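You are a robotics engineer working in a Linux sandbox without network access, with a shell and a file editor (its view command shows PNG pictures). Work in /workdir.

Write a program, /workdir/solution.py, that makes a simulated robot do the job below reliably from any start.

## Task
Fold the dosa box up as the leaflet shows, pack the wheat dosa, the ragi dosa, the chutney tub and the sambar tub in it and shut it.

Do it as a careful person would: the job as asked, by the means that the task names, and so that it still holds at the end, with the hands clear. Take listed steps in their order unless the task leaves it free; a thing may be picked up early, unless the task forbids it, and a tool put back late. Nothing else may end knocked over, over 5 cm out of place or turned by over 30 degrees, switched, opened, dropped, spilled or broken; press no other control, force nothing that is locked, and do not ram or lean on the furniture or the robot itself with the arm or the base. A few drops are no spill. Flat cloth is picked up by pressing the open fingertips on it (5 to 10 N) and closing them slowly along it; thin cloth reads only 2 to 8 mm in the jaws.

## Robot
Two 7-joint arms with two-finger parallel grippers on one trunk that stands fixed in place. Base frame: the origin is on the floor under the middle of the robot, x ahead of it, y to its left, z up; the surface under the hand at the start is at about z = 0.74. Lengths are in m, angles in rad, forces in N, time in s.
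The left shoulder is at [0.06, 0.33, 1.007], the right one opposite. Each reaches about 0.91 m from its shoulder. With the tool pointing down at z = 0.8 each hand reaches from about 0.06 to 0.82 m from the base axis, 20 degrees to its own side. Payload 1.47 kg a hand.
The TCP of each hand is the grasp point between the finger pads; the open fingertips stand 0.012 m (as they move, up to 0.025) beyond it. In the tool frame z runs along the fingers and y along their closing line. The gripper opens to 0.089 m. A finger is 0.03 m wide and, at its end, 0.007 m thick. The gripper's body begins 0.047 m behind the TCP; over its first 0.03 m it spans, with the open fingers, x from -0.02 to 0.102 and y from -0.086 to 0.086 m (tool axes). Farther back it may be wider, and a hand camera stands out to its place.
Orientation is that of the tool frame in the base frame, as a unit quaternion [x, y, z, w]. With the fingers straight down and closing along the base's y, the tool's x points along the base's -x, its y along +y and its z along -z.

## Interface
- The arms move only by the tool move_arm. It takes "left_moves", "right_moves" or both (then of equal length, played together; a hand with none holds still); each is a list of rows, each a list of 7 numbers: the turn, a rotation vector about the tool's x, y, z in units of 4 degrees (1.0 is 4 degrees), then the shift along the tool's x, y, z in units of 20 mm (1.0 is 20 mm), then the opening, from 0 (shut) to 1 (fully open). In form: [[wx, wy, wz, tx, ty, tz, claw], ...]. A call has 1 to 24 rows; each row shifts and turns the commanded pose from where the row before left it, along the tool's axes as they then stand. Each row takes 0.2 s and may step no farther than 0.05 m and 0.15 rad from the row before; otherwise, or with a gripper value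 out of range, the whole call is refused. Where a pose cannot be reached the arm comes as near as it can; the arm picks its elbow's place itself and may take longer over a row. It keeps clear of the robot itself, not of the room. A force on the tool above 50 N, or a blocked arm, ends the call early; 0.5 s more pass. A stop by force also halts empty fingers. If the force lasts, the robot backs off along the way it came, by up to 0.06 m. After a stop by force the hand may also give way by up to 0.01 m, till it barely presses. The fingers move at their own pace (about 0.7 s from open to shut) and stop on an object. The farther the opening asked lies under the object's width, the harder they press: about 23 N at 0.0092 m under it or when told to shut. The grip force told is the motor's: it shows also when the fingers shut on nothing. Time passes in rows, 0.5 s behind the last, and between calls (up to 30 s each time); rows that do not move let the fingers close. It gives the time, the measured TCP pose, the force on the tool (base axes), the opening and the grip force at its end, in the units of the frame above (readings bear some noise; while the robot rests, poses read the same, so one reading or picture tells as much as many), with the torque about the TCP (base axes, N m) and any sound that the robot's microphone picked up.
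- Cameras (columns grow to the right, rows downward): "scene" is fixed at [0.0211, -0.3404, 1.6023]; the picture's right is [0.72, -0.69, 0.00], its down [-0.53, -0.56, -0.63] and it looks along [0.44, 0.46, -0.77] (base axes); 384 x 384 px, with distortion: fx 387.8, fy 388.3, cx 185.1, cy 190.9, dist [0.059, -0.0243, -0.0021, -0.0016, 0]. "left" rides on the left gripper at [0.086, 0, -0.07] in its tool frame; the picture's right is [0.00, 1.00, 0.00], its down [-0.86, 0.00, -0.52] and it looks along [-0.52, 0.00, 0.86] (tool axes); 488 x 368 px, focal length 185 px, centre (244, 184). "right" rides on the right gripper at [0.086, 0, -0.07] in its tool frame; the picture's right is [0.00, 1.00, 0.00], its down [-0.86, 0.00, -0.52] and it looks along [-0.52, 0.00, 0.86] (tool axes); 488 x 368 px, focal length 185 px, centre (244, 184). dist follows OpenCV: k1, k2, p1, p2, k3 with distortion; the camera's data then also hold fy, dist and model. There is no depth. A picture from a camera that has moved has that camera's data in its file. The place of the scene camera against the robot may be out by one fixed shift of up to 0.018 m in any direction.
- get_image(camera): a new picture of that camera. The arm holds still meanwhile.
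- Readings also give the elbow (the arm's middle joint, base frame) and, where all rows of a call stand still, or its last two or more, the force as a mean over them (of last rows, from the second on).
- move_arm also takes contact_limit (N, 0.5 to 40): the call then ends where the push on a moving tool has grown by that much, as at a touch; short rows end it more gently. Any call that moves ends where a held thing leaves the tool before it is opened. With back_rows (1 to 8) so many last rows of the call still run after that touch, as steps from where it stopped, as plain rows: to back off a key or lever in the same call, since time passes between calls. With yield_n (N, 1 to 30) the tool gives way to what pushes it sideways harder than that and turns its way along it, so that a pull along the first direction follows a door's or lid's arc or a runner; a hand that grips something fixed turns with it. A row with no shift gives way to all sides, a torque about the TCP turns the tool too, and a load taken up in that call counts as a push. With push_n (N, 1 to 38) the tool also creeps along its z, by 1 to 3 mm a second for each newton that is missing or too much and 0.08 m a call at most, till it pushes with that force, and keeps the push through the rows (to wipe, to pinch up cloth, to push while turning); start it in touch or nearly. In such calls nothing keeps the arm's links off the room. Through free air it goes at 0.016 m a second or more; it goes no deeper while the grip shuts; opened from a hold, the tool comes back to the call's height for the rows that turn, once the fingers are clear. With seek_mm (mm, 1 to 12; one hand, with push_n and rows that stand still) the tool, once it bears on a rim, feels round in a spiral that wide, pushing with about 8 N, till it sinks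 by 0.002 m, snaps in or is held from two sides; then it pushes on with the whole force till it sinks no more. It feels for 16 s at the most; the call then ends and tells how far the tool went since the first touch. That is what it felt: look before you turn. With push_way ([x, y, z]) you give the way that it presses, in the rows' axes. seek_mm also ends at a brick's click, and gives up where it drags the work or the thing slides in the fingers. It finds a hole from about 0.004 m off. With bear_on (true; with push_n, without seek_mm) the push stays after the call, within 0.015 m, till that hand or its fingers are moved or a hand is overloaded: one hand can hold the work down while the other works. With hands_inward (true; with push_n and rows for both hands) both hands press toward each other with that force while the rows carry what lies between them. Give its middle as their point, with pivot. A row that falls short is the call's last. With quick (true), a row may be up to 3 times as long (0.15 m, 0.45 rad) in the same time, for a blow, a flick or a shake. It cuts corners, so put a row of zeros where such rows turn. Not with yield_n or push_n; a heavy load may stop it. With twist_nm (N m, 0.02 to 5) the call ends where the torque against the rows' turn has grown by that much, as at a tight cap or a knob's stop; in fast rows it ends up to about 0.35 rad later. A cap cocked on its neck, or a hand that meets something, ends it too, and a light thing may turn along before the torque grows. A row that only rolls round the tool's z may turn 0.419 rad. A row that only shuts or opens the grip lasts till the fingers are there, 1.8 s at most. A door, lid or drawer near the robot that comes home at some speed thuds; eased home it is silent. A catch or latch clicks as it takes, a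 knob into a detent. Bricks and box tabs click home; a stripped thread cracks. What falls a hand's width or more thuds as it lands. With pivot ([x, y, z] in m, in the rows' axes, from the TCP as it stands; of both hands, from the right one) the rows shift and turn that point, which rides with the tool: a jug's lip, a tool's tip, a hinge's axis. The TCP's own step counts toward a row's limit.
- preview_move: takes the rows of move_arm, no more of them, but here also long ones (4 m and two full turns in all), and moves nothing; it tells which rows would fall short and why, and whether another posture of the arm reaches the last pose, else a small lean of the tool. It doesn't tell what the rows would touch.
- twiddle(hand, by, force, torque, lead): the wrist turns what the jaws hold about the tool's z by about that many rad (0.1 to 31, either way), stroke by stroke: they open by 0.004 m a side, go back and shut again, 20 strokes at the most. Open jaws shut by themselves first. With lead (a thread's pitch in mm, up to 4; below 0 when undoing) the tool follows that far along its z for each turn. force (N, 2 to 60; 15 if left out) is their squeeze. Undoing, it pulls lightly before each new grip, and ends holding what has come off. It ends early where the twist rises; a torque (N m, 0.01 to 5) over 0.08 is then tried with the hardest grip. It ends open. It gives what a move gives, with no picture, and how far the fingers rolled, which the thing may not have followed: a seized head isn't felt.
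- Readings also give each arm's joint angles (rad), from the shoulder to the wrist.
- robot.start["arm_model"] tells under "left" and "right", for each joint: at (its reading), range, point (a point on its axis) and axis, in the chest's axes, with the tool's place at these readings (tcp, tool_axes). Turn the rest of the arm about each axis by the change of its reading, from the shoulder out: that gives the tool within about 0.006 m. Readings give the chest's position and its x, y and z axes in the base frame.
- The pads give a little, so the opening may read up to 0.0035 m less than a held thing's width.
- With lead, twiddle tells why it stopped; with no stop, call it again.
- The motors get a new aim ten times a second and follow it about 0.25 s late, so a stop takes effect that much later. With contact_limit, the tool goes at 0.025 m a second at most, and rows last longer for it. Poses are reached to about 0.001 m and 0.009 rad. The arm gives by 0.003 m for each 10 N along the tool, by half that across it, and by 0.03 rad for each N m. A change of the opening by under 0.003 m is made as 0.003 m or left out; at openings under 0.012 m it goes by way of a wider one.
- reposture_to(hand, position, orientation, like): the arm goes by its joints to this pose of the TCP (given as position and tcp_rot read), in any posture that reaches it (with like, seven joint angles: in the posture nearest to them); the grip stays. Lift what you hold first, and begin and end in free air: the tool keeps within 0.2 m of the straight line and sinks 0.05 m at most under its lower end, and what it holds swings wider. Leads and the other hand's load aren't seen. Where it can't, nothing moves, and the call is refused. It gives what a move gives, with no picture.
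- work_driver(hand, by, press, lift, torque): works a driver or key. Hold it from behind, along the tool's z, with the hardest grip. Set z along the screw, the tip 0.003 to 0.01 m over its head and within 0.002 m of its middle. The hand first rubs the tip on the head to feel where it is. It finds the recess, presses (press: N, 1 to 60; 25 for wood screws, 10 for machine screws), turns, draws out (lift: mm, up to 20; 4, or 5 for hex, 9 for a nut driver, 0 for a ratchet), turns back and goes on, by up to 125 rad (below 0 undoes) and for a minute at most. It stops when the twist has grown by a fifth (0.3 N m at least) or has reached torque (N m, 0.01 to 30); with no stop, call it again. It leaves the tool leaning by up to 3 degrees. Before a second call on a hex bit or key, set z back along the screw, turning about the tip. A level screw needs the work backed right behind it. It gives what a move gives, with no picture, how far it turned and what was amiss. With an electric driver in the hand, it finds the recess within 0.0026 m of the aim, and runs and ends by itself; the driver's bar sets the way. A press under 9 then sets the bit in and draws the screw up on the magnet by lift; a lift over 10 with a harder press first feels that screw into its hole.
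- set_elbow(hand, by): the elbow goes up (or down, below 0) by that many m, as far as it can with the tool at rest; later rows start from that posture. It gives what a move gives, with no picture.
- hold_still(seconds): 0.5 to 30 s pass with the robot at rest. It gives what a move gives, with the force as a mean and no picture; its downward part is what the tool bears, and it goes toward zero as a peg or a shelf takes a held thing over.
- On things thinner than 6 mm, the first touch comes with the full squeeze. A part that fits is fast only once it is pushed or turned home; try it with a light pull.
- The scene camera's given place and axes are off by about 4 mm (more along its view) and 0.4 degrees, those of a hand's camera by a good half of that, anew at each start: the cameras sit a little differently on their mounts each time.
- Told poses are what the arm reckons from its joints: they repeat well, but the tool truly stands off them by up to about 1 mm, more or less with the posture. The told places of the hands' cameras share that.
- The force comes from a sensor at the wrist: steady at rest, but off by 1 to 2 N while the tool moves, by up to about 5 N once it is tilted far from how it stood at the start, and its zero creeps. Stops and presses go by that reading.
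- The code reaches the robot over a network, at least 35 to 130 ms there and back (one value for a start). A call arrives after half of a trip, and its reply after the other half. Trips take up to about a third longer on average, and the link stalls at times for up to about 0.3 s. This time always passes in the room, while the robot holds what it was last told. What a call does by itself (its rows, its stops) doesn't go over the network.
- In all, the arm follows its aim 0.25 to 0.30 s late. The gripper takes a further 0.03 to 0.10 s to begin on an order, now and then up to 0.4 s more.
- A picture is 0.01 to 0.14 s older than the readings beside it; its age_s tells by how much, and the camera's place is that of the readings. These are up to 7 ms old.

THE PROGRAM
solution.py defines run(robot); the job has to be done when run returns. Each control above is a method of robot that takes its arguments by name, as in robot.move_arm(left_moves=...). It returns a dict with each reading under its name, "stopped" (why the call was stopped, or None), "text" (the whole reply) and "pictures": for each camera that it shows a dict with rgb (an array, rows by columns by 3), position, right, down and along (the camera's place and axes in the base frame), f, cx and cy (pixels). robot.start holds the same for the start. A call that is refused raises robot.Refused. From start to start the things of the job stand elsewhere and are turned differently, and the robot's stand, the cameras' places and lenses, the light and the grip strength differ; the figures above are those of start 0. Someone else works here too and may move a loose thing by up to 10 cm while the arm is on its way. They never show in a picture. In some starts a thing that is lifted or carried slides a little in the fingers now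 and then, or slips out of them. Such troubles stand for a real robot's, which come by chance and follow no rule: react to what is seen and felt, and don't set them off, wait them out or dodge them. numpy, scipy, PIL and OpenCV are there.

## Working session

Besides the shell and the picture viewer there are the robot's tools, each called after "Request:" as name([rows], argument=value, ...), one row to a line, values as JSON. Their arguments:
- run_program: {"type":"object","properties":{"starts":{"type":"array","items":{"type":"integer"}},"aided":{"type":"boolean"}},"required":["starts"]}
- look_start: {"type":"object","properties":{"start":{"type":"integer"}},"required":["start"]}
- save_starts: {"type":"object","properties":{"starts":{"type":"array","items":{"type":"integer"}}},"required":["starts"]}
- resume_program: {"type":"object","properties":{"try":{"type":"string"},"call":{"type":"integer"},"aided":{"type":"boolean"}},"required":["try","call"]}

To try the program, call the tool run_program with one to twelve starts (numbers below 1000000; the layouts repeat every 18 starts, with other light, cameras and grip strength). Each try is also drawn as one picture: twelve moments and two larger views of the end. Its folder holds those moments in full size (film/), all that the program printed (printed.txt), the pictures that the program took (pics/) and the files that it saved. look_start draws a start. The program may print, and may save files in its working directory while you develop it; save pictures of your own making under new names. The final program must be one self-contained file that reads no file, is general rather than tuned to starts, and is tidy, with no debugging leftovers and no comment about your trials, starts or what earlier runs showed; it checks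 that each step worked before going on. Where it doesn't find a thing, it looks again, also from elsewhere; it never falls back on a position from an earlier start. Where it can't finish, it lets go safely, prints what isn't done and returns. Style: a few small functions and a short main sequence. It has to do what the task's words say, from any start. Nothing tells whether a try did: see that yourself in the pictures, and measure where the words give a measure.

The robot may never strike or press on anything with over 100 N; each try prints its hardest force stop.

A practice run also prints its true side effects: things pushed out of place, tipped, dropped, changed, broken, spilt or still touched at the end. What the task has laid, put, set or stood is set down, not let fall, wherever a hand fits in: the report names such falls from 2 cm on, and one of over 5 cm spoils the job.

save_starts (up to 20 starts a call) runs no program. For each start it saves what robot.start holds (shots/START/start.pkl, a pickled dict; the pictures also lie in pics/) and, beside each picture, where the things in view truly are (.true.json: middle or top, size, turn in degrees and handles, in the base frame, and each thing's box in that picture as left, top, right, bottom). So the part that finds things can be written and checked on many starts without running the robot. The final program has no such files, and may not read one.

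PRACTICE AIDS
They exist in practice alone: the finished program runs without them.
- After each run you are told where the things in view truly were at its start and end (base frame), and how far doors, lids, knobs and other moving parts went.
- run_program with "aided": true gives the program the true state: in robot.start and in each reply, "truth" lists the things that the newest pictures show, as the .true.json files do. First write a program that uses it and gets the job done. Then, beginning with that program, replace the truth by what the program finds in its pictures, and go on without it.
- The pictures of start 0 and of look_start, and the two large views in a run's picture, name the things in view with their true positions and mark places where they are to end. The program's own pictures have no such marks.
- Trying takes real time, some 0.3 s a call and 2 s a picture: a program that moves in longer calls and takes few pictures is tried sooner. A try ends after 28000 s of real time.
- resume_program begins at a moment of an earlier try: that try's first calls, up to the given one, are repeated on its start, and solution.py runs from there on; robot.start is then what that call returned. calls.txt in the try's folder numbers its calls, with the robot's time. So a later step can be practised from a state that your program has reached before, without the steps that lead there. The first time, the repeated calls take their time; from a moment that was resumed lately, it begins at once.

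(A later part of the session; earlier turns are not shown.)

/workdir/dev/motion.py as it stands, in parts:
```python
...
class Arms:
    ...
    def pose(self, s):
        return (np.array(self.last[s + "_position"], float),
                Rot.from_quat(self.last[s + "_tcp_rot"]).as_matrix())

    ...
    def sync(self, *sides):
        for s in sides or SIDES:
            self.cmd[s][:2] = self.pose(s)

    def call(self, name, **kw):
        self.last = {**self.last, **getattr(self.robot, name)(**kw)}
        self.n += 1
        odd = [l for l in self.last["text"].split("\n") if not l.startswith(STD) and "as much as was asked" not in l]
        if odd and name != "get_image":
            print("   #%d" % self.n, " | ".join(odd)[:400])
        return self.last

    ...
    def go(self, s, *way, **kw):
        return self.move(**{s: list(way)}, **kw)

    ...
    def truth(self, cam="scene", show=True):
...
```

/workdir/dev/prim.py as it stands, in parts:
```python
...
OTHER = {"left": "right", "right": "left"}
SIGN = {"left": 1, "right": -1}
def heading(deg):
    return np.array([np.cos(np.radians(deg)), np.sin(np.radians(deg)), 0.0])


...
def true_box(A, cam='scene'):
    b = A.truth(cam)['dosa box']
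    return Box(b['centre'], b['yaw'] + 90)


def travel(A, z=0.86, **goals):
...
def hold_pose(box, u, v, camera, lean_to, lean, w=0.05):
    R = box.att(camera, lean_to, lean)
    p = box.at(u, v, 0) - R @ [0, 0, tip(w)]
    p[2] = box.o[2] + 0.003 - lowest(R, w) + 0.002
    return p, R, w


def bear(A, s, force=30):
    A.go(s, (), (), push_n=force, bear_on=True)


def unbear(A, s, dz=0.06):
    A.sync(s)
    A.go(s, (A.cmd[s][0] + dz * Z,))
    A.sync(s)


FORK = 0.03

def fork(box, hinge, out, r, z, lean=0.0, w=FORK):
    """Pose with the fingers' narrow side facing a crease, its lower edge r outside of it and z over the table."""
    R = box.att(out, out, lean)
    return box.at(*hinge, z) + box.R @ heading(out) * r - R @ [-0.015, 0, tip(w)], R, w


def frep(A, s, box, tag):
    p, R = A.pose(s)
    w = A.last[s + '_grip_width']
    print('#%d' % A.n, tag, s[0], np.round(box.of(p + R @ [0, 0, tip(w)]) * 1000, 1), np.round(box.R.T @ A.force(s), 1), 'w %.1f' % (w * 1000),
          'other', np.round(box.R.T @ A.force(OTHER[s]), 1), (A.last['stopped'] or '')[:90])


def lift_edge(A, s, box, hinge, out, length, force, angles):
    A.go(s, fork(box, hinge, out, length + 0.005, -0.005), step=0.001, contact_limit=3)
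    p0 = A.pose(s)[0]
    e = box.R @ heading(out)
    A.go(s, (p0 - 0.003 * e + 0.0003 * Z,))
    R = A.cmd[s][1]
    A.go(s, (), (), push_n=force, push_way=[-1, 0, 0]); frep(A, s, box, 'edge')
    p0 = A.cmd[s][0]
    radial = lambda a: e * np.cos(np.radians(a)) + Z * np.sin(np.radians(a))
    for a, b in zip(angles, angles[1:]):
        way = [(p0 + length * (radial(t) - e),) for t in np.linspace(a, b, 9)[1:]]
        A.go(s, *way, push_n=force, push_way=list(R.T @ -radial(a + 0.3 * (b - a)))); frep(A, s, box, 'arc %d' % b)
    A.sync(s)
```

```bash
cd /workdir; ls runs/002_start0/pics start0/pics; cat runs/008_start0/printed.txt | cut -c1-260 | head -60; cat dev/t5.py; cat runs/009_start0/printed.txt | cut -c1-260 | head -50
```

```text
runs/002_start0/pics:
000_left.json
000_left.png
000_right.json
000_right.png
000_scene.json
000_scene.png
002_scene.json
002_scene.png
005_left.json
005_left.png
008_left.json
008_left.png
010_left.json
010_left.png
012_left.json
012_left.png
014_left.json
014_left.png
017_left.json
017_left.png
019_left.json
019_left.png
021_left.json
021_left.png
023_left.json
023_left.png
026_left.json
026_left.png
030_left.json
030_left.png
032_left.json
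032_left.png
034_left.json
034_left.png
036_left.json
036_left.png
039_left.json
039_left.png

start0/pics:
000_left.json
000_left.png
000_right.json
000_right.png
000_scene.json
000_scene.png
   truth ([0.447, 0.21, 0.741], -105.0, 0) {}
[1.239, 0.473, -0.417, 2.082, 0.316, 0.646, 2.445] [0.1371, -0.1698, 1.2461]
hold L [-6.4  0.7 28.8] R [  -0.2 -171.2   30.6] [0.2 0.1 0.1]
z0 0.0007799954810738027
pre L [-6.6  0.2 30.4] R [   0.  -170.9   25.4] [ 0.1 -0.2 -0.1]
near L [-6.5  0.4 30.2] R [  -0.1 -165.9   25.1] [ 0.1 -0.2 -0.2]
edge L [-6.2  2.8 31. ] R [   1.9 -163.4   25.4] [ -0.8 -12.5   5.7]
['chest position: [-0.0005, -0.0002, 1.0072]', 'chest axes: [[1.0, 0.0, 0.0007], [0.0, 1.0, 0.0004], [-0.0007, -0.0004, 1.0]]']
v0 -0.1483882296282116
arc 5 L [-6.2  2.8 31.3] R [   2.1 -163.    25.8] [  0.  -13.1   0.5]
arc 10 L [-6.6  3.1 31.3] R [   2.2 -162.4   29.8] [  0.8 -11.1  -1. ]
     [0.448, 0.211, 0.741] 0 5.2 0.0
arc 15 L [-6.1  3.1 29.9] R [   2.  -161.7   32.8] [  0.9 -12.8  -1.6]
arc 20 L [-5.7  3.8 29.6] R [   2.6 -160.6   36.2] [  0.7 -12.9  -1.8]
     [0.449, 0.211, 0.741] 0 13.0 0.0
arc 30 L [-5.6  4.  29.7] R [   2.5 -157.6   46. ] [  1.1 -11.7  -0.5]
     [0.449, 0.211, 0.741] 0 25.5 0.0
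arc 45 L [-5.6  4.  29.6] R [   2.8 -149.1   58.9] [  0.5 -10.3   3.1]
     [0.449, 0.211, 0.741] 0 44.3 0.0
     [0.449, 0.211, 0.741] 0 17.6 0.0
ramp L [ 0.8 -0.3 10.2] R [  -2.1 -152.1   31.4] [ 0.1 -1.2  1.4]
     [0.454, 0.222, 0.741] 0 11.1 0.0
push L [0.5 0.9 7.5] R [  -2.2 -132.8   38.8] [-0.3 -3.3  2.8]
     [0.454, 0.222, 0.741] 0 8.8 0.0
     [0.454, 0.222, 0.741] 0 13.6 0.0
push L [0.3 0.7 7.7] R [  -2.6 -121.6   46.7] [ 0.3 -0.5  1. ]
     [0.454, 0.222, 0.741] 0 13.6 0.0
     [0.454, 0.222, 0.741] 0 13.6 0.0
push L [0.4 0.7 7.4] R [  -2.  -108.2   49. ] [ 0.1 -0.6  1.2]
     [0.454, 0.222, 0.741] 0 13.6 0.0
     [0.454, 0.222, 0.741] 0 13.6 0.0
push L [0.4 0.7 7.6] R [ -2.5 -95.3  43.4] [ 0.1 -0.7  0.9]
     [0.454, 0.222, 0.741] 0 13.5 0.0
     [0.454, 0.222, 0.741] 0 13.5 0.0
     [0.454, 0.222, 0.741] 0 13.5 0.0
108.8992805480957

def run(robot):
    np.set_printoptions(suppress=True)
    A = Arms(robot)
    T = A.truth(None)
    c = np.array(T['dosa box']['centre']); B = rot(Z, T['dosa box']['yaw'] + 90)
    P = lambda u, v, z: np.array([c[0], c[1], TABLE]) + B @ [u, v, z]
    def both(tag):
        l, r = A.pose('left')[0], A.pose('right')[0]
        print(tag, 'L', np.round(B.T @ A.force('left'), 1), 'R', np.round(B.T @ (r - P(0,0,0)) * 1000, 1), np.round(B.T @ A.force('right'), 1))
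    def tr():
        T = A.truth('right', False)
        print('    ', T['dosa box']['centre'], T['dosa box']['tilt'], T['right side']['now'], T.get('right front ear',{}).get('now'))
    A.move(left=[([0.42, 0.3, 0.95], rot(Z, 90) @ DOWN, 0), (None, rot(Z, 180) @ DOWN)], right=[([0.42, -0.1, 0.95], rot(Z, -90) @ DOWN, 0.03), (None, rot(Z, -180) @ DOWN)])
    R = rot(B @ X, -12) @ B @ rot(Z, 270) @ DOWN
    p = P(0, 0.04, 0.003 - lowest(R, 0.06))
    w = 0.03
    RR = B @ rot(Z, 90) @ DOWN
    F = lambda v, z, R=RR: (P(0, v, z) - R @ [-0.015, 0, tip(w)], R, w)
    A.move(left=[(p + 0.06 * Z, R, 0.06), (p + 0.003 * Z,)], right=[F(-0.156, 0.06), F(-0.156, 0.006)])
    print(A.last['right_joint angles'], A.last['right_elbow'])
    A.go('left', (), (), (), push_n=30, bear_on=True); both('hold')
    A.go('right', F(-0.156, -0.006), step=0.001, contact_limit=3)
    z0 = (A.pose('right')[0] - F(-0.156, 0)[0])[2] + 0.0003
    print('z0', z0)
    A.go('right', F(-0.156, z0)); both('pre')
    t0 = time.time()
    A.go('right', F(-0.151, z0)); both('near')
    A.go('right', (), (), (), push_n=13, push_way=[-1, 0, 0]); both('edge'); print(A.last['text'].split(chr(10))[-2:])
    v0 = -0.156 + (A.pose('right')[0] - F(-0.156, 0)[0]) @ B @ Y
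    print('v0', v0)
    L = 0.0485
    def arc(t):
        r = np.radians(t)
        return F(v0 + L * (1 - np.cos(r)), z0 + L * np.sin(r))
    A.cmd['right'][0] = arc(0)[0]
    for t in (5, 10, 15, 20, 30, 45):
        A.go('right', arc(t), (), (), step=0.003, push_n=13, push_way=[-1, 0, 0]); both('arc %d' % t)
        if t in (10, 20, 30, 45): tr()
    A.sync('right')
    A.go('right', F(-0.157, 0.036), F(-0.157, 0.006)); tr()
    R2 = rot(B @ X, 25) @ RR
    A.go('right', F(-0.157, 0.015, R2), F(-0.135, 0.015, R2), step=0.005); both('ramp'); tr()
    for v, z in ((-0.115, 0.022), (-0.1045, 0.03), (-0.092, 0.032), (-0.078, 0.026)):
        A.go('right', F(v, z, R2), (), (), step=0.005); both('push'); tr()
        A.go('right', F(-0.135, 0.025, R2), step=0.01); tr()
    A.call('hold_still', seconds=20); tr()
    print(time.time() - t0)
   truth ([0.447, 0.21, 0.741], -105.0, 0) {}
[-0.386, 0.225, 0.51, 2.463, 0.133, 0.513, 1.306] [1.215, 0.475, -0.393, 2.079, 0.297, 0.644, 2.457] [0.14, -0.1711, 1.2462]
#7 edge r [   1.1 -163.9    0.4] [ -1.  -12.7   6.1] w 30.4 other [-7.1  2.2 27.9] 
#8 arc 30 r [   2.3 -158.2   19.4] [  1.2 -14.   -0.1] w 30.1 other [-6.8  4.  28.9] 
   #9 stopped in row 3 (left hand): the force on the tool passed its limit at 50 N (the readings are from after the stop); the commanded pose is now the measured one
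#9 arc 70 r [   2.7 -154.3   23. ] [-0.1  0.8  1. ] w 30.1 other [-0.7 -0.3  4.6] stopped in row 3 (left hand): the force on the tool passed its limit at 50 N (the readings
   truth ([0.451, 0.214, 0.741], -105.0, 0) {'right side': 6.4}
#11 rel r [   0.1 -169.3   16.9] [ 0.5 -0.3  0.4] w 30.1 other [-0.8 -0.1  5. ] 
   truth ([0.451, 0.214, 0.741], -105.0, 0) {'right side': 6.4}
#13 push 90 r [   0.6 -118.6   34.7] [ 0.  -0.1  0.1] w 30.1 other [-0.8 -0.6  5. ] 
   truth ([0.451, 0.214, 0.741], -105.0, 0) {'right side': 6.4}
#15 rel r [   0.2 -152.2   31.8] [ 0.2 -0.3  0.5] w 30.1 other [-0.9 -0.4  4.7] 
   truth ([0.451, 0.214, 0.741], -105.0, 0) {'right side': 6.4}
#17 push 105 r [   0.2 -110.1   33.7] [ 0.3 -0.3  0.3] w 30.1 other [-0.5 -0.4  5. ] 
   truth ([0.451, 0.214, 0.741], -105.0, 0) {'right side': 6.4}
#19 rel r [   0.8 -152.5   31.2] [ 0.2 -0.3  0.3] w 30.1 other [-0.7 -0.3  4.8] 
   truth ([0.451, 0.214, 0.741], -105.0, 0) {'right side': 6.4}
#21 push 120 r [   0.5 -101.3   29.5] [ 0.2 -0.3  0.2] w 30.1 other [-0.7 -0.4  4.9] 
   truth ([0.451, 0.214, 0.741], -105.0, 0) {'right side': 6.4}
#23 rel r [   0.6 -153.2   30.6] [ 0.2 -0.6  0.2] w 30.1 other [-0.6 -0.3  5. ] 
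   truth ([0.451, 0.214, 0.741], -105.0, 0) {'right side': 6.4}
[-0.476, 0.272, 0.358, 2.381, -0.182, 0.511, 1.34] [1.161, 0.689, -0.286, 1.731, 0.415, 0.618, 2.461] [0.163, -0.1292, 1.2009]
#31 edge l [  1.  155.7   3.6] [-0.1 -0.1  0.2] w 29.5 other [ -3.4 -10.1  28.1] 
#32 arc 30 l [  0.3 106.4  20.8] [ 0.2 -0.3 -0.1] w 29.5 other [-3.4 -9.9 28.1] 
#33 arc 70 l [ 2.  51.6 14.2] [-1.8  6.3  3.6] w 29.5 other [ -2.6 -11.1  27.3] 
   truth ([0.454, 0.219, 0.741], -105.0, 0) {'right side': 6.4}
#36 rel l [ -1.2 163.5  17.5] [-0.4 -0.6 -0.4] w 29.5 other [-2.7 -8.3 26.7] 
   truth ([0.455, 0.219, 0.741], -105.0, 0) {'right side': 6.4}
#38 push 120 l [-2.1 95.  29.5] [ 0.1 -0.2  0.2] w 29.5 other [-3.1 -8.5 27.4] 
   truth ([0.455, 0.22, 0.741], -105.0, 0) {'right side': 6.4}
#40 rel l [ -1.7 147.4  31.8] [ 0.2 -0.3  0.1] w 29.5 other [-3.  -8.4 27.4] 
   truth ([0.455, 0.22, 0.741], -105.0, 0) {'right side': 6.4}
   #42 stopped in row 2 (right hand): the held thing left the tool; the commanded pose is now the measured one
   truth ([0.455, 0.22, 0.742], -105.0, 0) {'right side': 6.4}
```

View /workdir/start0/pics/000_scene.png

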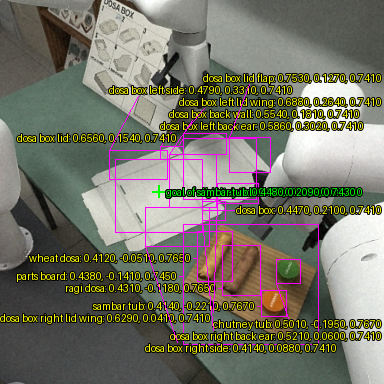

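View /workdir/runs/008_start0/film.png

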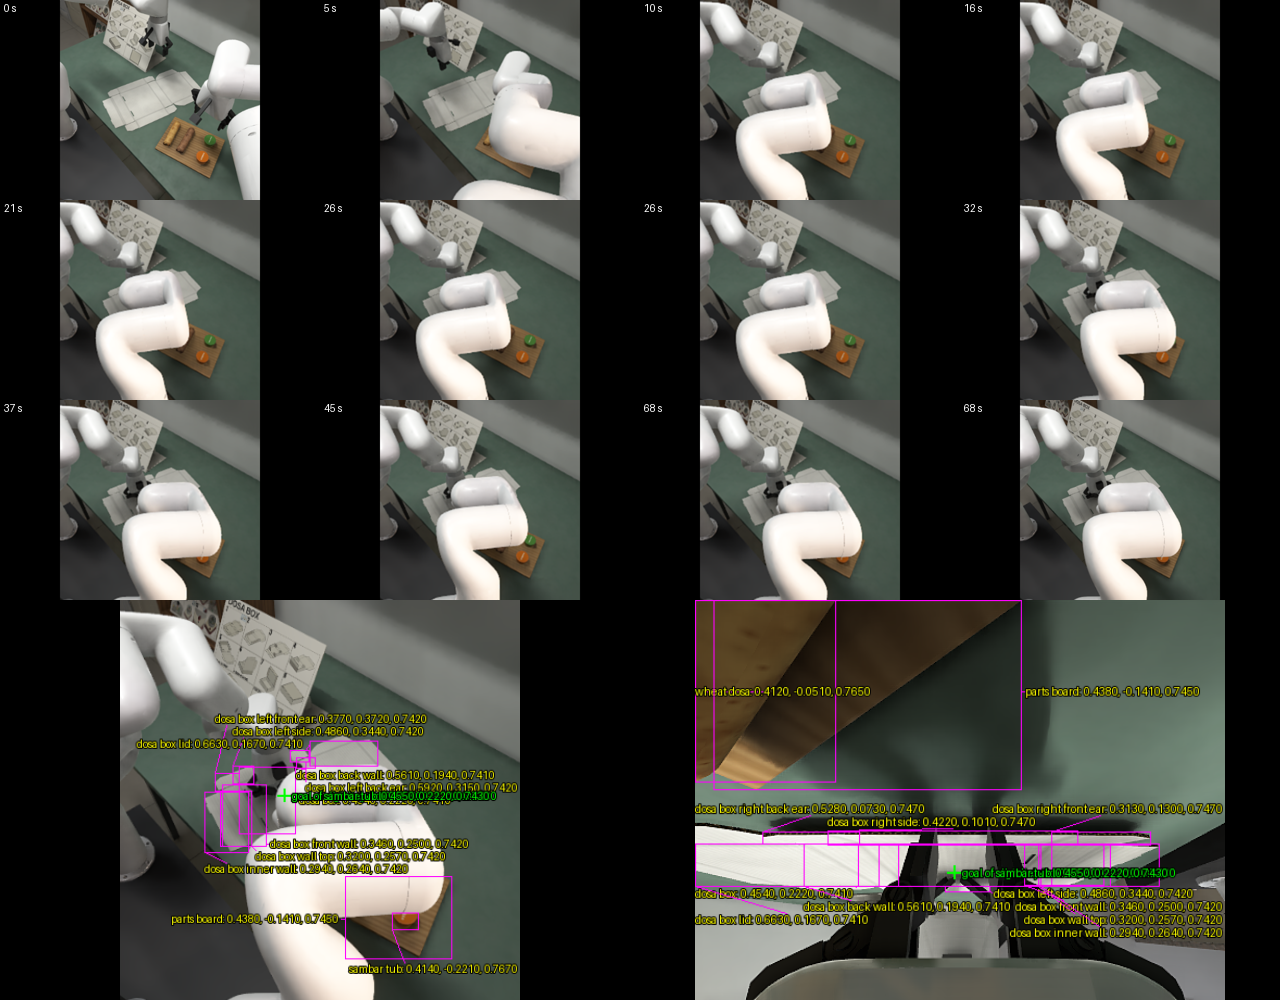

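```bash
cd /workdir; ls *.png /tmp/*.png 2>/dev/null | head -40; python3 -c "
import cv2,numpy as np,glob
fs=sorted(glob.glob('runs/002_start0/pics/*_left.png'))[1:]
ims=[cv2.resize(cv2.imread(f),(366,276)) for f in fs]
while len(ims)%4: ims.append(ims[0]*0)
cv2.imwrite('/tmp/tour.png',np.vstack([np.hstack(ims[i:i+4]) for i in range(0,len(ims),4)]))
"
```

```text
/tmp/a.png
/tmp/all_a.png
/tmp/all_b.png
/tmp/b.png
/tmp/l_a.png
/tmp/l_b.png
/tmp/o.png
/tmp/o_030.png
/tmp/o_032.png
/tmp/o_034.png
/tmp/o_036.png
/tmp/s0_left.png
/tmp/s0_right.png
/tmp/s0_scene.png
```

View /tmp/tour.png

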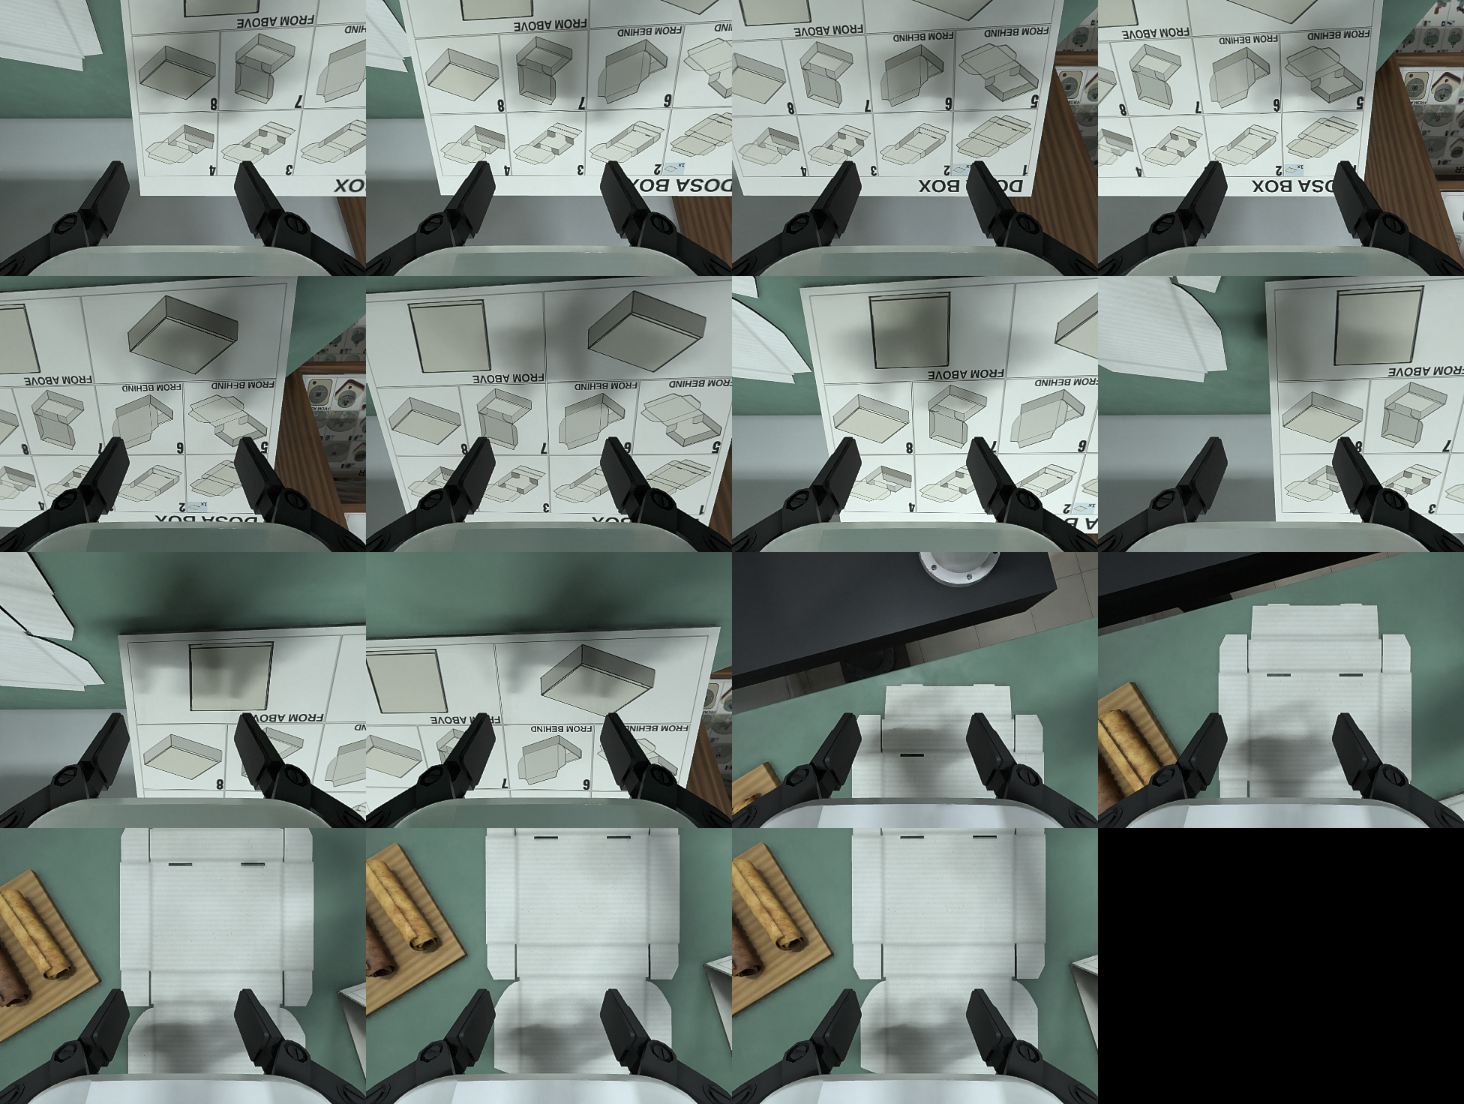

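```bash
cd /workdir; python3 - <<'E'
s=open('dev/prim.py').read()
i=s.index('def lift_edge')
s=s[:i]+'''def seat(A, s, box, hinge, out, r):
    """Touch the table r outside of a crease; gives the height error of the fingertip."""
    A.sync(s)
    A.go(s, fork(box, hinge, out, r, -0.004), step=0.001, contact_limit=3)
    dz = (A.pose(s)[0] - fork(box, hinge, out, r, 0)[0])[2]
    A.sync(s)
    return dz


def ride(A, s, box, length, out, force, angles):
    """Press on a panel's edge and carry it up along its arc."""
    e = box.R @ heading(out)
    A.go(s, (), (), push_n=force, push_way=[-1, 0, 0]); frep(A, s, box, 'edge')
    p0 = A.cmd[s][0]
    radial = lambda a: e * np.cos(np.radians(a)) + Z * np.sin(np.radians(a))
    for a, b in zip(angles, angles[1:]):
        way = [(p0 + length * (radial(t) - radial(angles[0])),) for t in np.linspace(a, b, 7)[1:]]
        A.go(s, *way, push_n=force, push_way=[-1, 0, 0]); frep(A, s, box, 'arc %d' % b)
    A.sync(s)
'''
s=s.replace('''    A.sync(s)
    A.go(s, (A.cmd[s][0] + dz * Z,))
    A.sync(s)
''','''    A.sync(s)
    p = A.cmd[s][0] + dz * Z
    if A.go(s, (p,)):
        A.go(s, (p,))
    A.sync(s)
''')
open('dev/prim.py','w').write(s)
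E
cat > dev/t7.py <<'E'

def run(robot):
    A = Arms(robot)
    box = true_box(A, None)
    L = 0.0485
    for s in ('right', 'left'):
        g = SIGN[s]; h = OTHER[s]
        hinge, out = (0, g * 0.1015), g * 90
        F = lambda r, z, lean=0: fork(box, hinge, out, r, z + dz, lean)
        dz = 0
        travel(A, 0.86, **{h: hold_pose(box, 0, -g * 0.04, -out, -out, 10), s: F(L + 0.009, 0.005)})
        bear(A, h)
        dz = seat(A, s, box, hinge, out, L + 0.009); print('dz', dz)
        A.go(s, F(L + 0.009, 0.0004), F(L + 0.002, 0.0004))
        ride(A, s, box, L, out, 13, (0, 26))
        A.truth(s)
        A.go(s, F(L + 0.007, 0.02), F(L + 0.009, 0.002), step=0.01); A.sync(s)
        A.go(s, F(L + 0.003, 0.001)); A.truth(s)
        ride(A, s, box, L, out, 11, (6, 30, 50))
        box = true_box(A, s)
        for a in ((90, 105, 115, 125) if s == 'right' else (115,)):
            way = [F(0.022, 0.036), F(0.0015, 0.036)] if a == 90 or s == 'left' else [F(0.0015, 0.036)]
            r = np.radians(a)
            way.append(F(0.036 * np.cos(r) + 0.0015 * np.sin(r), 0.0015 + 0.036 * np.sin(r) - 0.0015 * np.cos(r)))
            A.go(s, *way, (), step=0.005); frep(A, s, box, 'push %d' % a); A.truth(s)
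            A.go(s, F(0.035, 0.034), step=0.008); A.sync(s); frep(A, s, box, 'rel'); box = true_box(A, s)
        unbear(A, h)
        box = true_box(A, h)
E
cat dev/motion.py dev/prim.py dev/t7.py > solution.py
```

```text
(no output)
```

Request:
run_program(starts=[0], aided=true)

```text
start 0: the program ran to its end; ended at 72 s after 57 calls; force stops 0; side effects: none; picture: runs/010_start0/film.png
truly, at the start (base frame, m): dosa box middle [0.447, 0.21, 0.741], turned -105.0 degrees; wheat dosa middle [0.412, -0.051, 0.765], turned -161.0 degrees; dosa box inside top [0.448, 0.209, 0.743], turned -105.0 degrees; ragi dosa middle [0.431, -0.118, 0.765], turned -166.0 degrees; chutney tub middle [0.501, -0.195, 0.767], turned -164.0 degrees; sambar tub middle [0.414, -0.221, 0.767], turned -164.0 degrees; dosa box left back ear middle [0.586, 0.302, 0.741], turned to 0.0 degrees (shut 90.0, open 0.0); dosa box back wall middle [0.554, 0.181, 0.741], turned to -0.0 degrees (shut 90.0, open 0.0); dosa box left lid wing middle [0.688, 0.264, 0.741], turned to 0.0 degrees (shut 90.0, open 0.0); dosa box lid middle [0.656, 0.154, 0.741], turned to 0.0 degrees (shut 90.0, open 0.0); dosa box left side middle [0.479, 0.331, 0.741], turned to 0.0 degrees (shut 90.0, open 0.0); parts board middle [0.438, -0.141, 0.745], turned -164.0 degrees; dosa box right back ear middle [0.521, 0.06, 0.741], turned to 0.0 degrees (shut 90.0, open 0.0); dosa box lid flap middle [0.753, 0.127, 0.741], turned to 0.0 degrees (shut 90.0, open 0.0); dosa box right lid wing middle [0.629, 0.041, 0.741], turned to 0.0 degrees (shut 90.0, open 0.0); dosa box right side middle [0.414, 0.088, 0.741], turned to 0.0 degrees (shut 90.0, open 0.0)
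truly, at the end (base frame, m): dosa box middle [0.454, 0.216, 0.742], turned -105.0 degrees; wheat dosa middle [0.412, -0.051, 0.765], turned -161.0 degrees; dosa box inside top [0.455, 0.216, 0.743], turned -105.0 degrees; ragi dosa middle [0.431, -0.118, 0.765], turned -166.0 degrees; chutney tub middle [0.501, -0.195, 0.767], turned -164.0 degrees; sambar tub middle [0.414, -0.221, 0.767], turned -164.0 degrees; dosa box left side middle [0.486, 0.338, 0.744], turned to 5.7 degrees (shut 90.0, open 0.0); dosa box right side middle [0.425, 0.107, 0.763], turned to 62.3 degrees (shut 90.0, open 0.0); dosa box left back ear middle [0.592, 0.309, 0.744], turned to 0.0 degrees (shut 90.0, open 0.0); dosa box left front ear middle [0.377, 0.366, 0.744], turned to 0.0 degrees (shut 90.0, open 0.0); dosa box right back ear middle [0.531, 0.079, 0.763], turned to 0.0 degrees (shut 90.0, open 0.0); dosa box back wall middle [0.561, 0.188, 0.741], turned to -0.0 degrees (shut 90.0, open 0.0); dosa box front wall middle [0.346, 0.244, 0.742], turned to 0.0 degrees (shut 90.0, open 0.0); dosa box right front ear middle [0.316, 0.136, 0.763], turned to 0.0 degrees (shut 90.0, open 0.0); dosa box wall top middle [0.32, 0.251, 0.742], turned to 0.0 degrees (shut 90.0, open 0.0); dosa box inner wall middle [0.294, 0.258, 0.742], turned to -0.0 degrees (shut 90.0, open 0.0)
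truly, parts that move: dosa box left back ear turns from 90 (shut) to 0 (open) degrees: 0 at the start, 0 to 0 on the way, 0 at the end; dosa box back wall turns from 90 (shut) to 0 (open) degrees: -0 at the start, -0 to -0 on the way, -0 at the end; dosa box left lid wing turns from 90 (shut) to 0 (open) degrees: 0 at the start, 0 to 0 on the way, 0 at the end; dosa box lid turns from 90 (shut) to 0 (open) degrees: 0 at the start, 0 to 0 on the way, 0 at the end; dosa box left side turns from 90 (shut) to 0 (open) degrees: 0 at the start, 0 to 28.1 on the way, 5.7 at the end; dosa box right back ear turns from 90 (shut) to 0 (open) degrees: 0 at the start, 0 to 0 on the way, 0 at the end; dosa box lid flap turns from 90 (shut) to 0 (open) degrees: 0 at the start, 0 to 0 on the way, 0 at the end; dosa box right lid wing turns from 90 (shut) to 0 (open) degrees: 0 at the start, 0 to 0 on the way, 0 at the end
.8 -4.1 -0.4] w 30.1 other [-7.3  4.7 28.2] 
   truth ([0.45, 0.212, 0.741], -105.0, 0) {'right side': 94.0}
#19 rel r [  -1.7 -146.6   34.8] [-0.2 -0.7  0. ] w 30.4 other [-7.2  4.4 28.1] 
   truth ([0.45, 0.211, 0.741], -105.0, 0) {'right side': 53.2}
#21 push 105 r [   0.3 -111.1   36.4] [ 0.5 -4.4  1. ] w 30.4 other [-7.3  4.2 28. ] 
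   truth ([0.45, 0.211, 0.741], -105.0, 0) {'right side': 100.5}
#23 rel r [   0.1 -150.4   34.6] [ 0.3 -0.1 -0.1] w 30.1 other [-7.2  4.3 28.2] 
   truth ([0.45, 0.211, 0.741], -105.0, 0) {'right side': 51.2}
#25 push 115 r [   0.5 -105.3   34.3] [-0.2 -4.3  1.5] w 30.4 other [-7.2  4.5 28. ] 
   truth ([0.45, 0.211, 0.741], -105.0, 0) {'right side': 110.5}
#27 rel r [   0.5 -152.    34.1] [ 0.3 -0.   0. ] w 30.1 other [-7.3  4.5 28. ] 
   truth ([0.45, 0.211, 0.741], -105.0, 0) {'right side': 56.4}
#29 push 125 r [  0.1 -98.7  31.6] [ 0.1 -4.6  1. ] w 30.4 other [-7.1  4.4 27.9] 
   truth ([0.45, 0.211, 0.741], -105.0, 0) {'right side': 122.4}
#31 rel r [  -0.4 -151.5   34.4] [ 0.3 -0.   0.1] w 30.1 other [-7.5  2.6 30.9] 
   truth ([0.45, 0.211, 0.741], -105.0, 0) {'right side': 62.4}
   #33 stopped in row 2 (left hand): the held thing left the tool; the commanded pose is now the measured one
   truth ([0.45, 0.211, 0.742], -105.0, 0) {'right side': 62.4}
dz -0.00012000451892613118
#41 edge l [ -0.3 169.3   1.5] [ 0.3 11.4 -0.7] w 29.5 other [ -3.4 -11.2  28.8] 
#42 arc 26 l [ -0.2 164.   22.9] [ 0.3 11.3  0.5] w 29.5 other [ -3.3 -10.9  28.4] 
   truth ([0.453, 0.215, 0.741], -105.0, 0) {'left side': 28.1, 'right side': 62.4}
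   truth ([0.453, 0.216, 0.741], -105.0, 0) {'right side': 62.4}
#47 edge l [  1.1 162.6   2.9] [-1.3  4.5  8.2] w 30.1 other [ -3.1 -10.   28.2] 
#48 arc 30 l [ -0.7 130.9  17.8] [-0.1 -0.2  0.2] w 30.1 other [-3.4 -9.9 27.6] 
#49 arc 50 l [-0.5 91.8 31.1] [-0.  -0.3  0.2] w 30.1 other [-3.4 -9.9 28.6] 
   truth ([0.453, 0.216, 0.741], -105.0, 0) {'left side': 5.7, 'right side': 62.4}
#51 push 115 l [  0.4 103.2  34.4] [ 0.  -0.1  0.4] w 30.1 other [-2.7 -8.9 27.4] 
   truth ([0.453, 0.216, 0.741], -105.0, 0) {'left side': 5.7, 'right side': 62.3}
#53 rel l [  0.2 153.1  33.3] [ 0.2 -0.6  0.2] w 30.1 other [-3.  -9.1 27.5] 
   truth ([0.454, 0.216, 0.741], -105.0, 0) {'left side': 5.7, 'right side': 62.3}
   #55 stopped in row 2 (right hand): the held thing left the tool; the commanded pose is now the measured one
   truth ([0.454, 0.216, 0.742], -105.0, 0) {'left side': 5.7, 'right side': 62.3}
```

```bash
cd /workdir; head -16 runs/010_start0/printed.txt | cut -c1-200; ls runs/010_start0/pics | grep png | tr '\n' ' '; python3 -c "
import cv2,numpy as np,glob
fs=sorted(glob.glob('runs/010_start0/pics/*_right.png'))[1:7]+sorted(glob.glob('runs/010_start0/pics/*_left.png'))[1:4]
ims=[cv2.imread(f) for f in fs]
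while len(ims)%3: ims.append(ims[0]*0)
cv2.imwrite('/tmp/a.png',np.vstack([np.hstack(ims[i:i+3]) for i in range(0,len(ims),3)]))
"
```

```text
   truth ([0.447, 0.21, 0.741], -105.0, 0) {}
dz 0.00017999548107383578
#7 edge r [   1.  -164.2    0.3] [ -1.2 -13.2   5.8] w 30.4 other [-7.   2.3 27.9] 
#8 arc 26 r [   1.8 -159.4   17.8] [  1.6 -10.3  -1.6] w 30.1 other [-8.   4.6 28.6] 
   truth ([0.449, 0.211, 0.741], -105.0, 0) {'right side': 20.8}
   truth ([0.449, 0.211, 0.741], -105.0, 0) {'right side': 4.4}
#13 edge r [   0.  -162.4    0.3] [-0.9 -8.1  2.1] w 30.4 other [-7.9  3.9 29. ] 
#14 arc 30 r [   1.3 -158.5   16.7] [ -0.5 -11.2  -1.1] w 30.4 other [-7.7  4.7 28. ] 
#15 arc 50 r [   1.4 -148.1   32.7] [-0.4 -9.7  3. ] w 30.4 other [-7.5  4.7 27.9] 
   truth ([0.45, 0.212, 0.741], -105.0, 0) {'right side': 46.2}
#17 push 90 r [  -0.2 -115.9   37.9] [ 0.8 -4.1 -0.4] w 30.1 other [-7.3  4.7 28.2] 
   truth ([0.45, 0.212, 0.741], -105.0, 0) {'right side': 94.0}
#19 rel r [  -1.7 -146.6   34.8] [-0.2 -0.7  0. ] w 30.4 other [-7.2  4.4 28.1] 
   truth ([0.45, 0.211, 0.741], -105.0, 0) {'right side': 53.2}
#21 push 105 r [   0.3 -111.1   36.4] [ 0.5 -4.4  1. ] w 30.4 other [-7.3  4.2 28. ] 
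   truth ([0.45, 0.211, 0.741], -105.0, 0) {'right side': 100.5}
000_left.png 000_right.png 000_scene.png 011_right.png 015_right.png 020_right.png 022_right.png 024_right.png 027_right.png 029_right.png 031_right.png 034_right.png 037_right.png 039_right.png 042_left.png 052_left.png 056_left.png 061_left.png 063_left.png 066_left.png 069_right.png 
```

View /tmp/a.png

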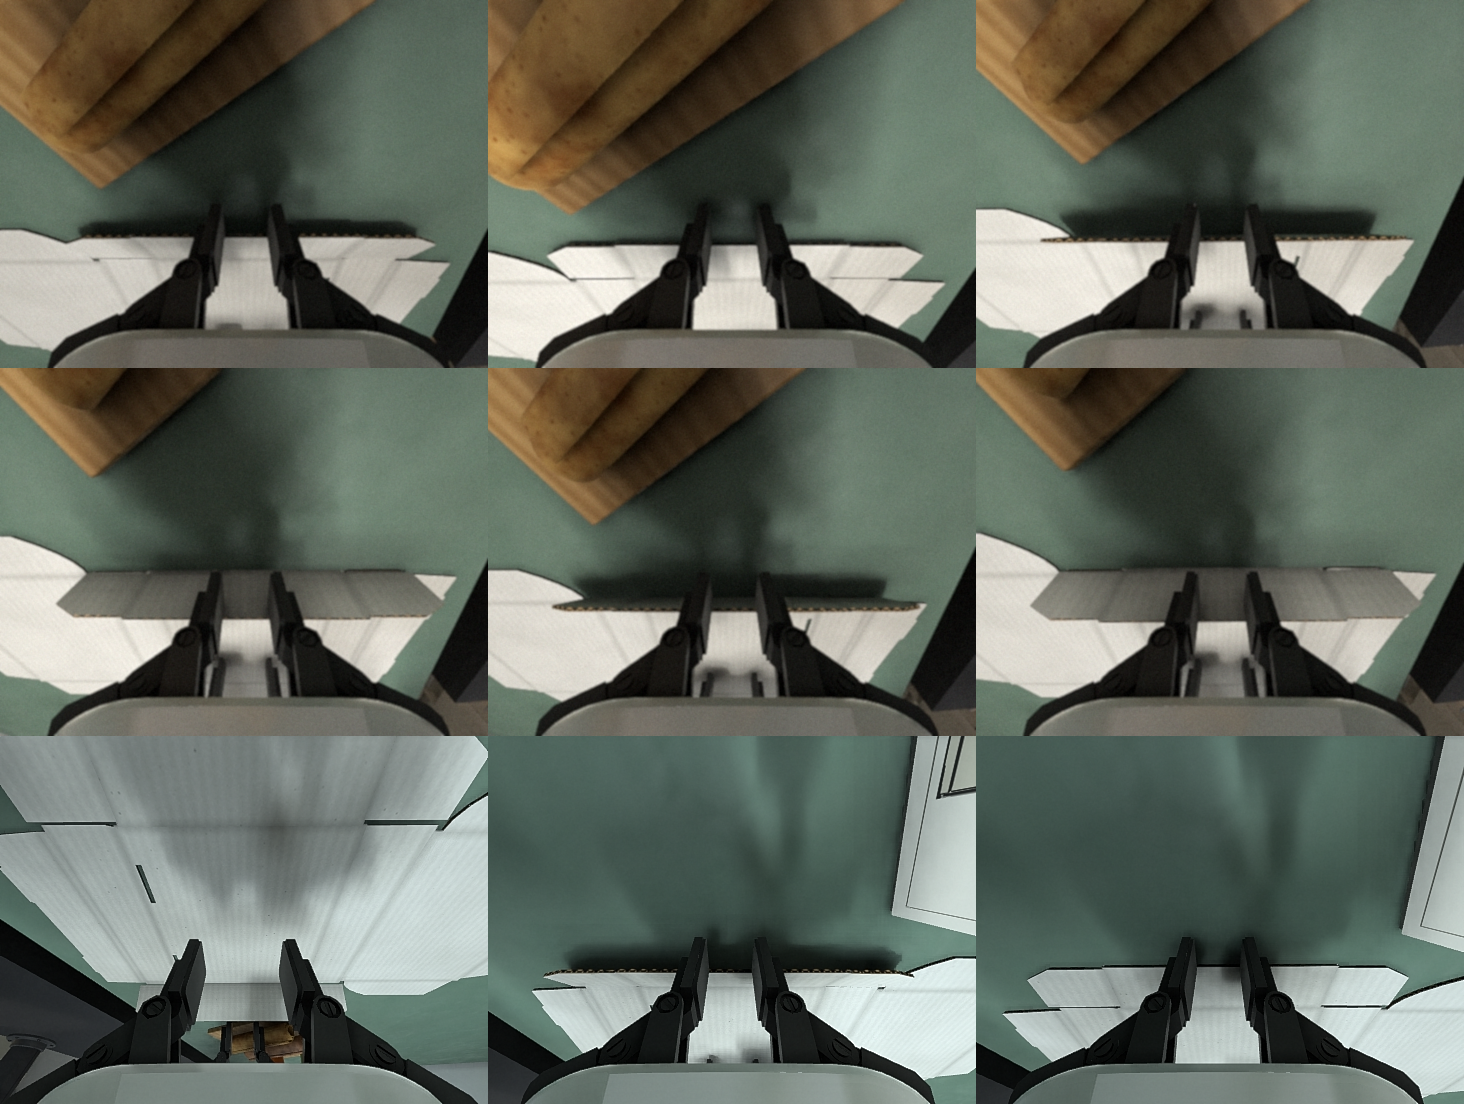

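```bash
cd /workdir; cut -c1-150 runs/010_start0/calls.txt | head -42
```

```text
1 0.8 s move_arm
2 6.2 s move_arm
3 9.9 s move_arm
4 10.9 s move_arm
5 13.0 s move_arm
6 14.0 s move_arm
7 15.0 s move_arm
8 17.4 s move_arm
9 17.5 s get_image
10 18.9 s move_arm
11 19.7 s move_arm
12 19.8 s get_image
13 20.8 s move_arm
14 22.6 s move_arm
15 24.4 s move_arm
16 24.4 s get_image
17 27.1 s move_arm
18 27.2 s get_image
19 28.8 s move_arm
20 29.0 s get_image
21 31.4 s move_arm
22 31.5 s get_image
23 33.3 s move_arm
24 33.3 s get_image
25 36.4 s move_arm
26 36.4 s get_image
27 38.5 s move_arm
28 38.5 s get_image
29 41.8 s move_arm
30 41.8 s get_image
31 43.9 s move_arm
32 44.1 s get_image
33 45.1 s move_arm
34 45.9 s move_arm
35 46.0 s get_image
36 47.0 s move_arm
37 49.4 s move_arm
38 50.4 s move_arm
39 52.3 s move_arm
40 53.3 s move_arm
41 54.3 s move_arm
42 56.1 s move_arm
```

```bash
cd /workdir; cat > dev/t8.py <<'E'

def run(robot):
    A = Arms(robot)
    box = true_box(A, 'right')
    s = 'right'; g = -1
    hinge, out = (0, g * 0.1015), g * 90
    F = lambda r, z, lean=0: fork(box, hinge, out, r, z, lean)
    def at(a, rad=0.039):
        r = np.radians(a)
        return F(rad * np.cos(r) + 0.0015 * np.sin(r), 0.0015 + rad * np.sin(r) - 0.0015 * np.cos(r))
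    for a, hold in ((125, 15), (145, 0), (160, 0), (170, 0), (176, 0), (176, 10)):
        way = [F(0.01, 0.036)] + [at(t) for t in np.linspace(90, a, 8)]
        A.go(s, *way[:-2], step=0.012)
        A.go(s, *way[-2:], (), step=0.004, contact_limit=20); frep(A, s, box, 'push %d' % a); A.truth(s)
        if hold:
            A.call('hold_still', seconds=hold); frep(A, s, box, 'held')
        A.go(s, *way[::-1], F(0.035, 0.034), step=0.012); A.sync(s); frep(A, s, box, 'rel'); box = true_box(A, s)
    A.call('hold_still', seconds=20); A.truth(s)
E
cat dev/motion.py dev/prim.py dev/t8.py > solution.py
```

```text
(no output)
```

Request:
resume_program(try="runs/010_start0", call=32, aided=true)

```text
start 0: the program ran to its end; ended at 130 s after 35 calls; force stops 0; side effects: dosa box is still touched; dosa box right side is still touched; picture: runs/011_start0/film.png
truly, at the start (base frame, m): dosa box middle [0.447, 0.21, 0.741], turned -105.0 degrees; wheat dosa middle [0.412, -0.051, 0.765], turned -161.0 degrees; dosa box inside top [0.448, 0.209, 0.743], turned -105.0 degrees; ragi dosa middle [0.431, -0.118, 0.765], turned -166.0 degrees; chutney tub middle [0.501, -0.195, 0.767], turned -164.0 degrees; sambar tub middle [0.414, -0.221, 0.767], turned -164.0 degrees; dosa box left back ear middle [0.586, 0.302, 0.741], turned to 0.0 degrees (shut 90.0, open 0.0); dosa box back wall middle [0.554, 0.181, 0.741], turned to -0.0 degrees (shut 90.0, open 0.0); dosa box left lid wing middle [0.688, 0.264, 0.741], turned to 0.0 degrees (shut 90.0, open 0.0); dosa box lid middle [0.656, 0.154, 0.741], turned to 0.0 degrees (shut 90.0, open 0.0); dosa box left side middle [0.479, 0.331, 0.741], turned to 0.0 degrees (shut 90.0, open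 0.0); parts board middle [0.438, -0.141, 0.745], turned -164.0 degrees; dosa box right back ear middle [0.521, 0.06, 0.741], turned to 0.0 degrees (shut 90.0, open 0.0); dosa box lid flap middle [0.753, 0.127, 0.741], turned to 0.0 degrees (shut 90.0, open 0.0); dosa box right lid wing middle [0.629, 0.041, 0.741], turned to 0.0 degrees (shut 90.0, open 0.0); dosa box right side middle [0.414, 0.088, 0.741], turned to 0.0 degrees (shut 90.0, open 0.0)
truly, at the end (base frame, m): dosa box middle [0.452, 0.211, 0.741], turned -105.0 degrees; wheat dosa middle [0.412, -0.051, 0.765], turned -161.0 degrees; dosa box inside top [0.454, 0.211, 0.743], turned -105.0 degrees; ragi dosa middle [0.431, -0.118, 0.765], turned -166.0 degrees; chutney tub middle [0.501, -0.195, 0.767], turned -164.0 degrees; sambar tub middle [0.414, -0.221, 0.767], turned -164.0 degrees; dosa box right side middle [0.429, 0.123, 0.763], turned to 116.3 degrees (shut 90.0, open 0.0); dosa box left side middle [0.484, 0.333, 0.742], turned to 0.0 degrees (shut 90.0, open 0.0); dosa box right front ear middle [0.324, 0.132, 0.772], turned to -45.1 degrees (shut 90.0, open 0.0); dosa box right back ear middle [0.524, 0.081, 0.771], turned to -45.2 degrees (shut 90.0, open 0.0); dosa box front wall middle [0.345, 0.239, 0.742], turned to 0.0 degrees (shut 90.0, open 0.0); dosa box back wall middle [0.56, 0.183, 0.741], turned to 0.0 degrees (shut 90.0, open 0.0); dosa box left back ear middle [0.591, 0.304, 0.742], turned to 0.0 degrees (shut 90.0, open 0.0); dosa box left front ear middle [0.376, 0.361, 0.742], turned to 0.0 degrees (shut 90.0, open 0.0); dosa box wall top middle [0.319, 0.246, 0.742], turned to -0.0 degrees (shut 90.0, open 0.0); dosa box inner wall middle [0.293, 0.253, 0.742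], turned to -0.0 degrees (shut 90.0, open 0.0)
truly, parts that move: dosa box left back ear turns from 90 (shut) to 0 (open) degrees: 0 at the start, 0 to 0 on the way, 0 at the end; dosa box back wall turns from 90 (shut) to 0 (open) degrees: -0 at the start, -0 to -0 on the way, 0 at the end; dosa box left lid wing turns from 90 (shut) to 0 (open) degrees: 0 at the start, 0 to 0 on the way, 0 at the end; dosa box lid turns from 90 (shut) to 0 (open) degrees: 0 at the start, 0 to 0 on the way, 0 at the end; dosa box left side turns from 90 (shut) to 0 (open) degrees: 0 at the start, 0 to 0 on the way, 0 at the end; dosa box right back ear turns from 90 (shut) to 0 (open) degrees: 0 at the start, -78.9 to 0 on the way, -45.2 at the end; dosa box lid flap turns from 90 (shut) to 0 (open) degrees: 0 at the start, 0 to 0 on the way, 0 at the end; dosa box right lid wing turns from 90 (shut) to 0 (open) degrees: 0 at the start, 0 to 0 on the way, 0 at the end
451, 0.211, 0.741], -105.0, 0) {'right back ear': -1.2, 'right front ear': -1.2, 'right side': 78.8}
#14 push 160 r [  1.7 -83.8  22.3] [ -2.5 -13.8  13. ] w 31.6 other [-6.1  3.  29.3] 
   truth ([0.451, 0.211, 0.741], -105.0, 0) {'right back ear': -34.1, 'right front ear': -34.2, 'right side': 149.0}
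   #16 stopped in row 7 (right hand): the held thing left the tool; the commanded pose is now the measured one
#16 rel r [   0.6 -110.    40.1] [ 0.7 -1.3  0.8] w 30.4 other [-6.   2.  30.3] stopped in row 7 (right hand): the held thing left the tool; the commanded pose is now the
   truth ([0.451, 0.211, 0.741], -105.0, 0) {'right back ear': -18.8, 'right front ear': -18.8, 'right side': 101.5}
#19 push 170 r [  0.7 -80.1  15.8] [ -2.8 -10.7  12.2] w 31.6 other [-5.9  3.2 29.3] 
   truth ([0.451, 0.211, 0.741], -105.0, 0) {'right back ear': -74.6, 'right front ear': -74.7, 'right side': 160.0}
#21 rel r [  -0.2 -151.2   33.8] [ 0.3  0.1 -0.3] w 30.1 other [-6.1  2.7 29.8] 
   truth ([0.451, 0.211, 0.741], -105.0, 0) {'right back ear': -35.7, 'right front ear': -35.7, 'right side': 88.7}
#24 push 176 r [  1.6 -80.1  14.6] [ -3.3 -15.6  19.2] w 31.6 other [-5.3  3.3 28.5] 
   truth ([0.451, 0.211, 0.741], -105.0, 0) {'right back ear': -78.8, 'right front ear': -78.9, 'right side': 161.1}
   #26 stopped in row 6 (right hand): the held thing left the tool; the commanded pose is now the measured one
#26 rel r [  0.4 -99.   35.8] [ 0.8 -1.1  0.2] w 30.1 other [-5.9  3.1 29.6] stopped in row 6 (right hand): the held thing left the tool; the commanded pose is now the
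   truth ([0.451, 0.211, 0.741], -105.0, 0) {'right back ear': -39.9, 'right front ear': -39.9, 'right side': 118.9}
#29 push 176 r [  0.4 -80.2  14.6] [ -3.6 -15.1  18.2] w 31.6 other [-5.2  3.2 28.9] 
   truth ([0.452, 0.211, 0.741], -105.0, 0) {'right back ear': -78.9, 'right front ear': -78.9, 'right side': 161.2}
#31 held r [  0.9 -79.5  14.9] [ -2.8 -14.1  18.1] w 31.6 other [-5.   4.  28.5] 
   #32 stopped in row 6 (right hand): the held thing left the tool; the commanded pose is now the measured one
#32 rel r [ -0.5 -99.8  37.2] [ 0.3 -1.1  0.7] w 30.1 other [-5.5  3.1 29.8] stopped in row 6 (right hand): the held thing left the tool; the commanded pose is now the
   truth ([0.452, 0.211, 0.741], -105.0, 0) {'right back ear': -45.2, 'right front ear': -45.1, 'right side': 116.0}
   truth ([0.452, 0.211, 0.741], -105.0, 0) {'right back ear': -45.2, 'right front ear': -45.1, 'right side': 116.3}
```

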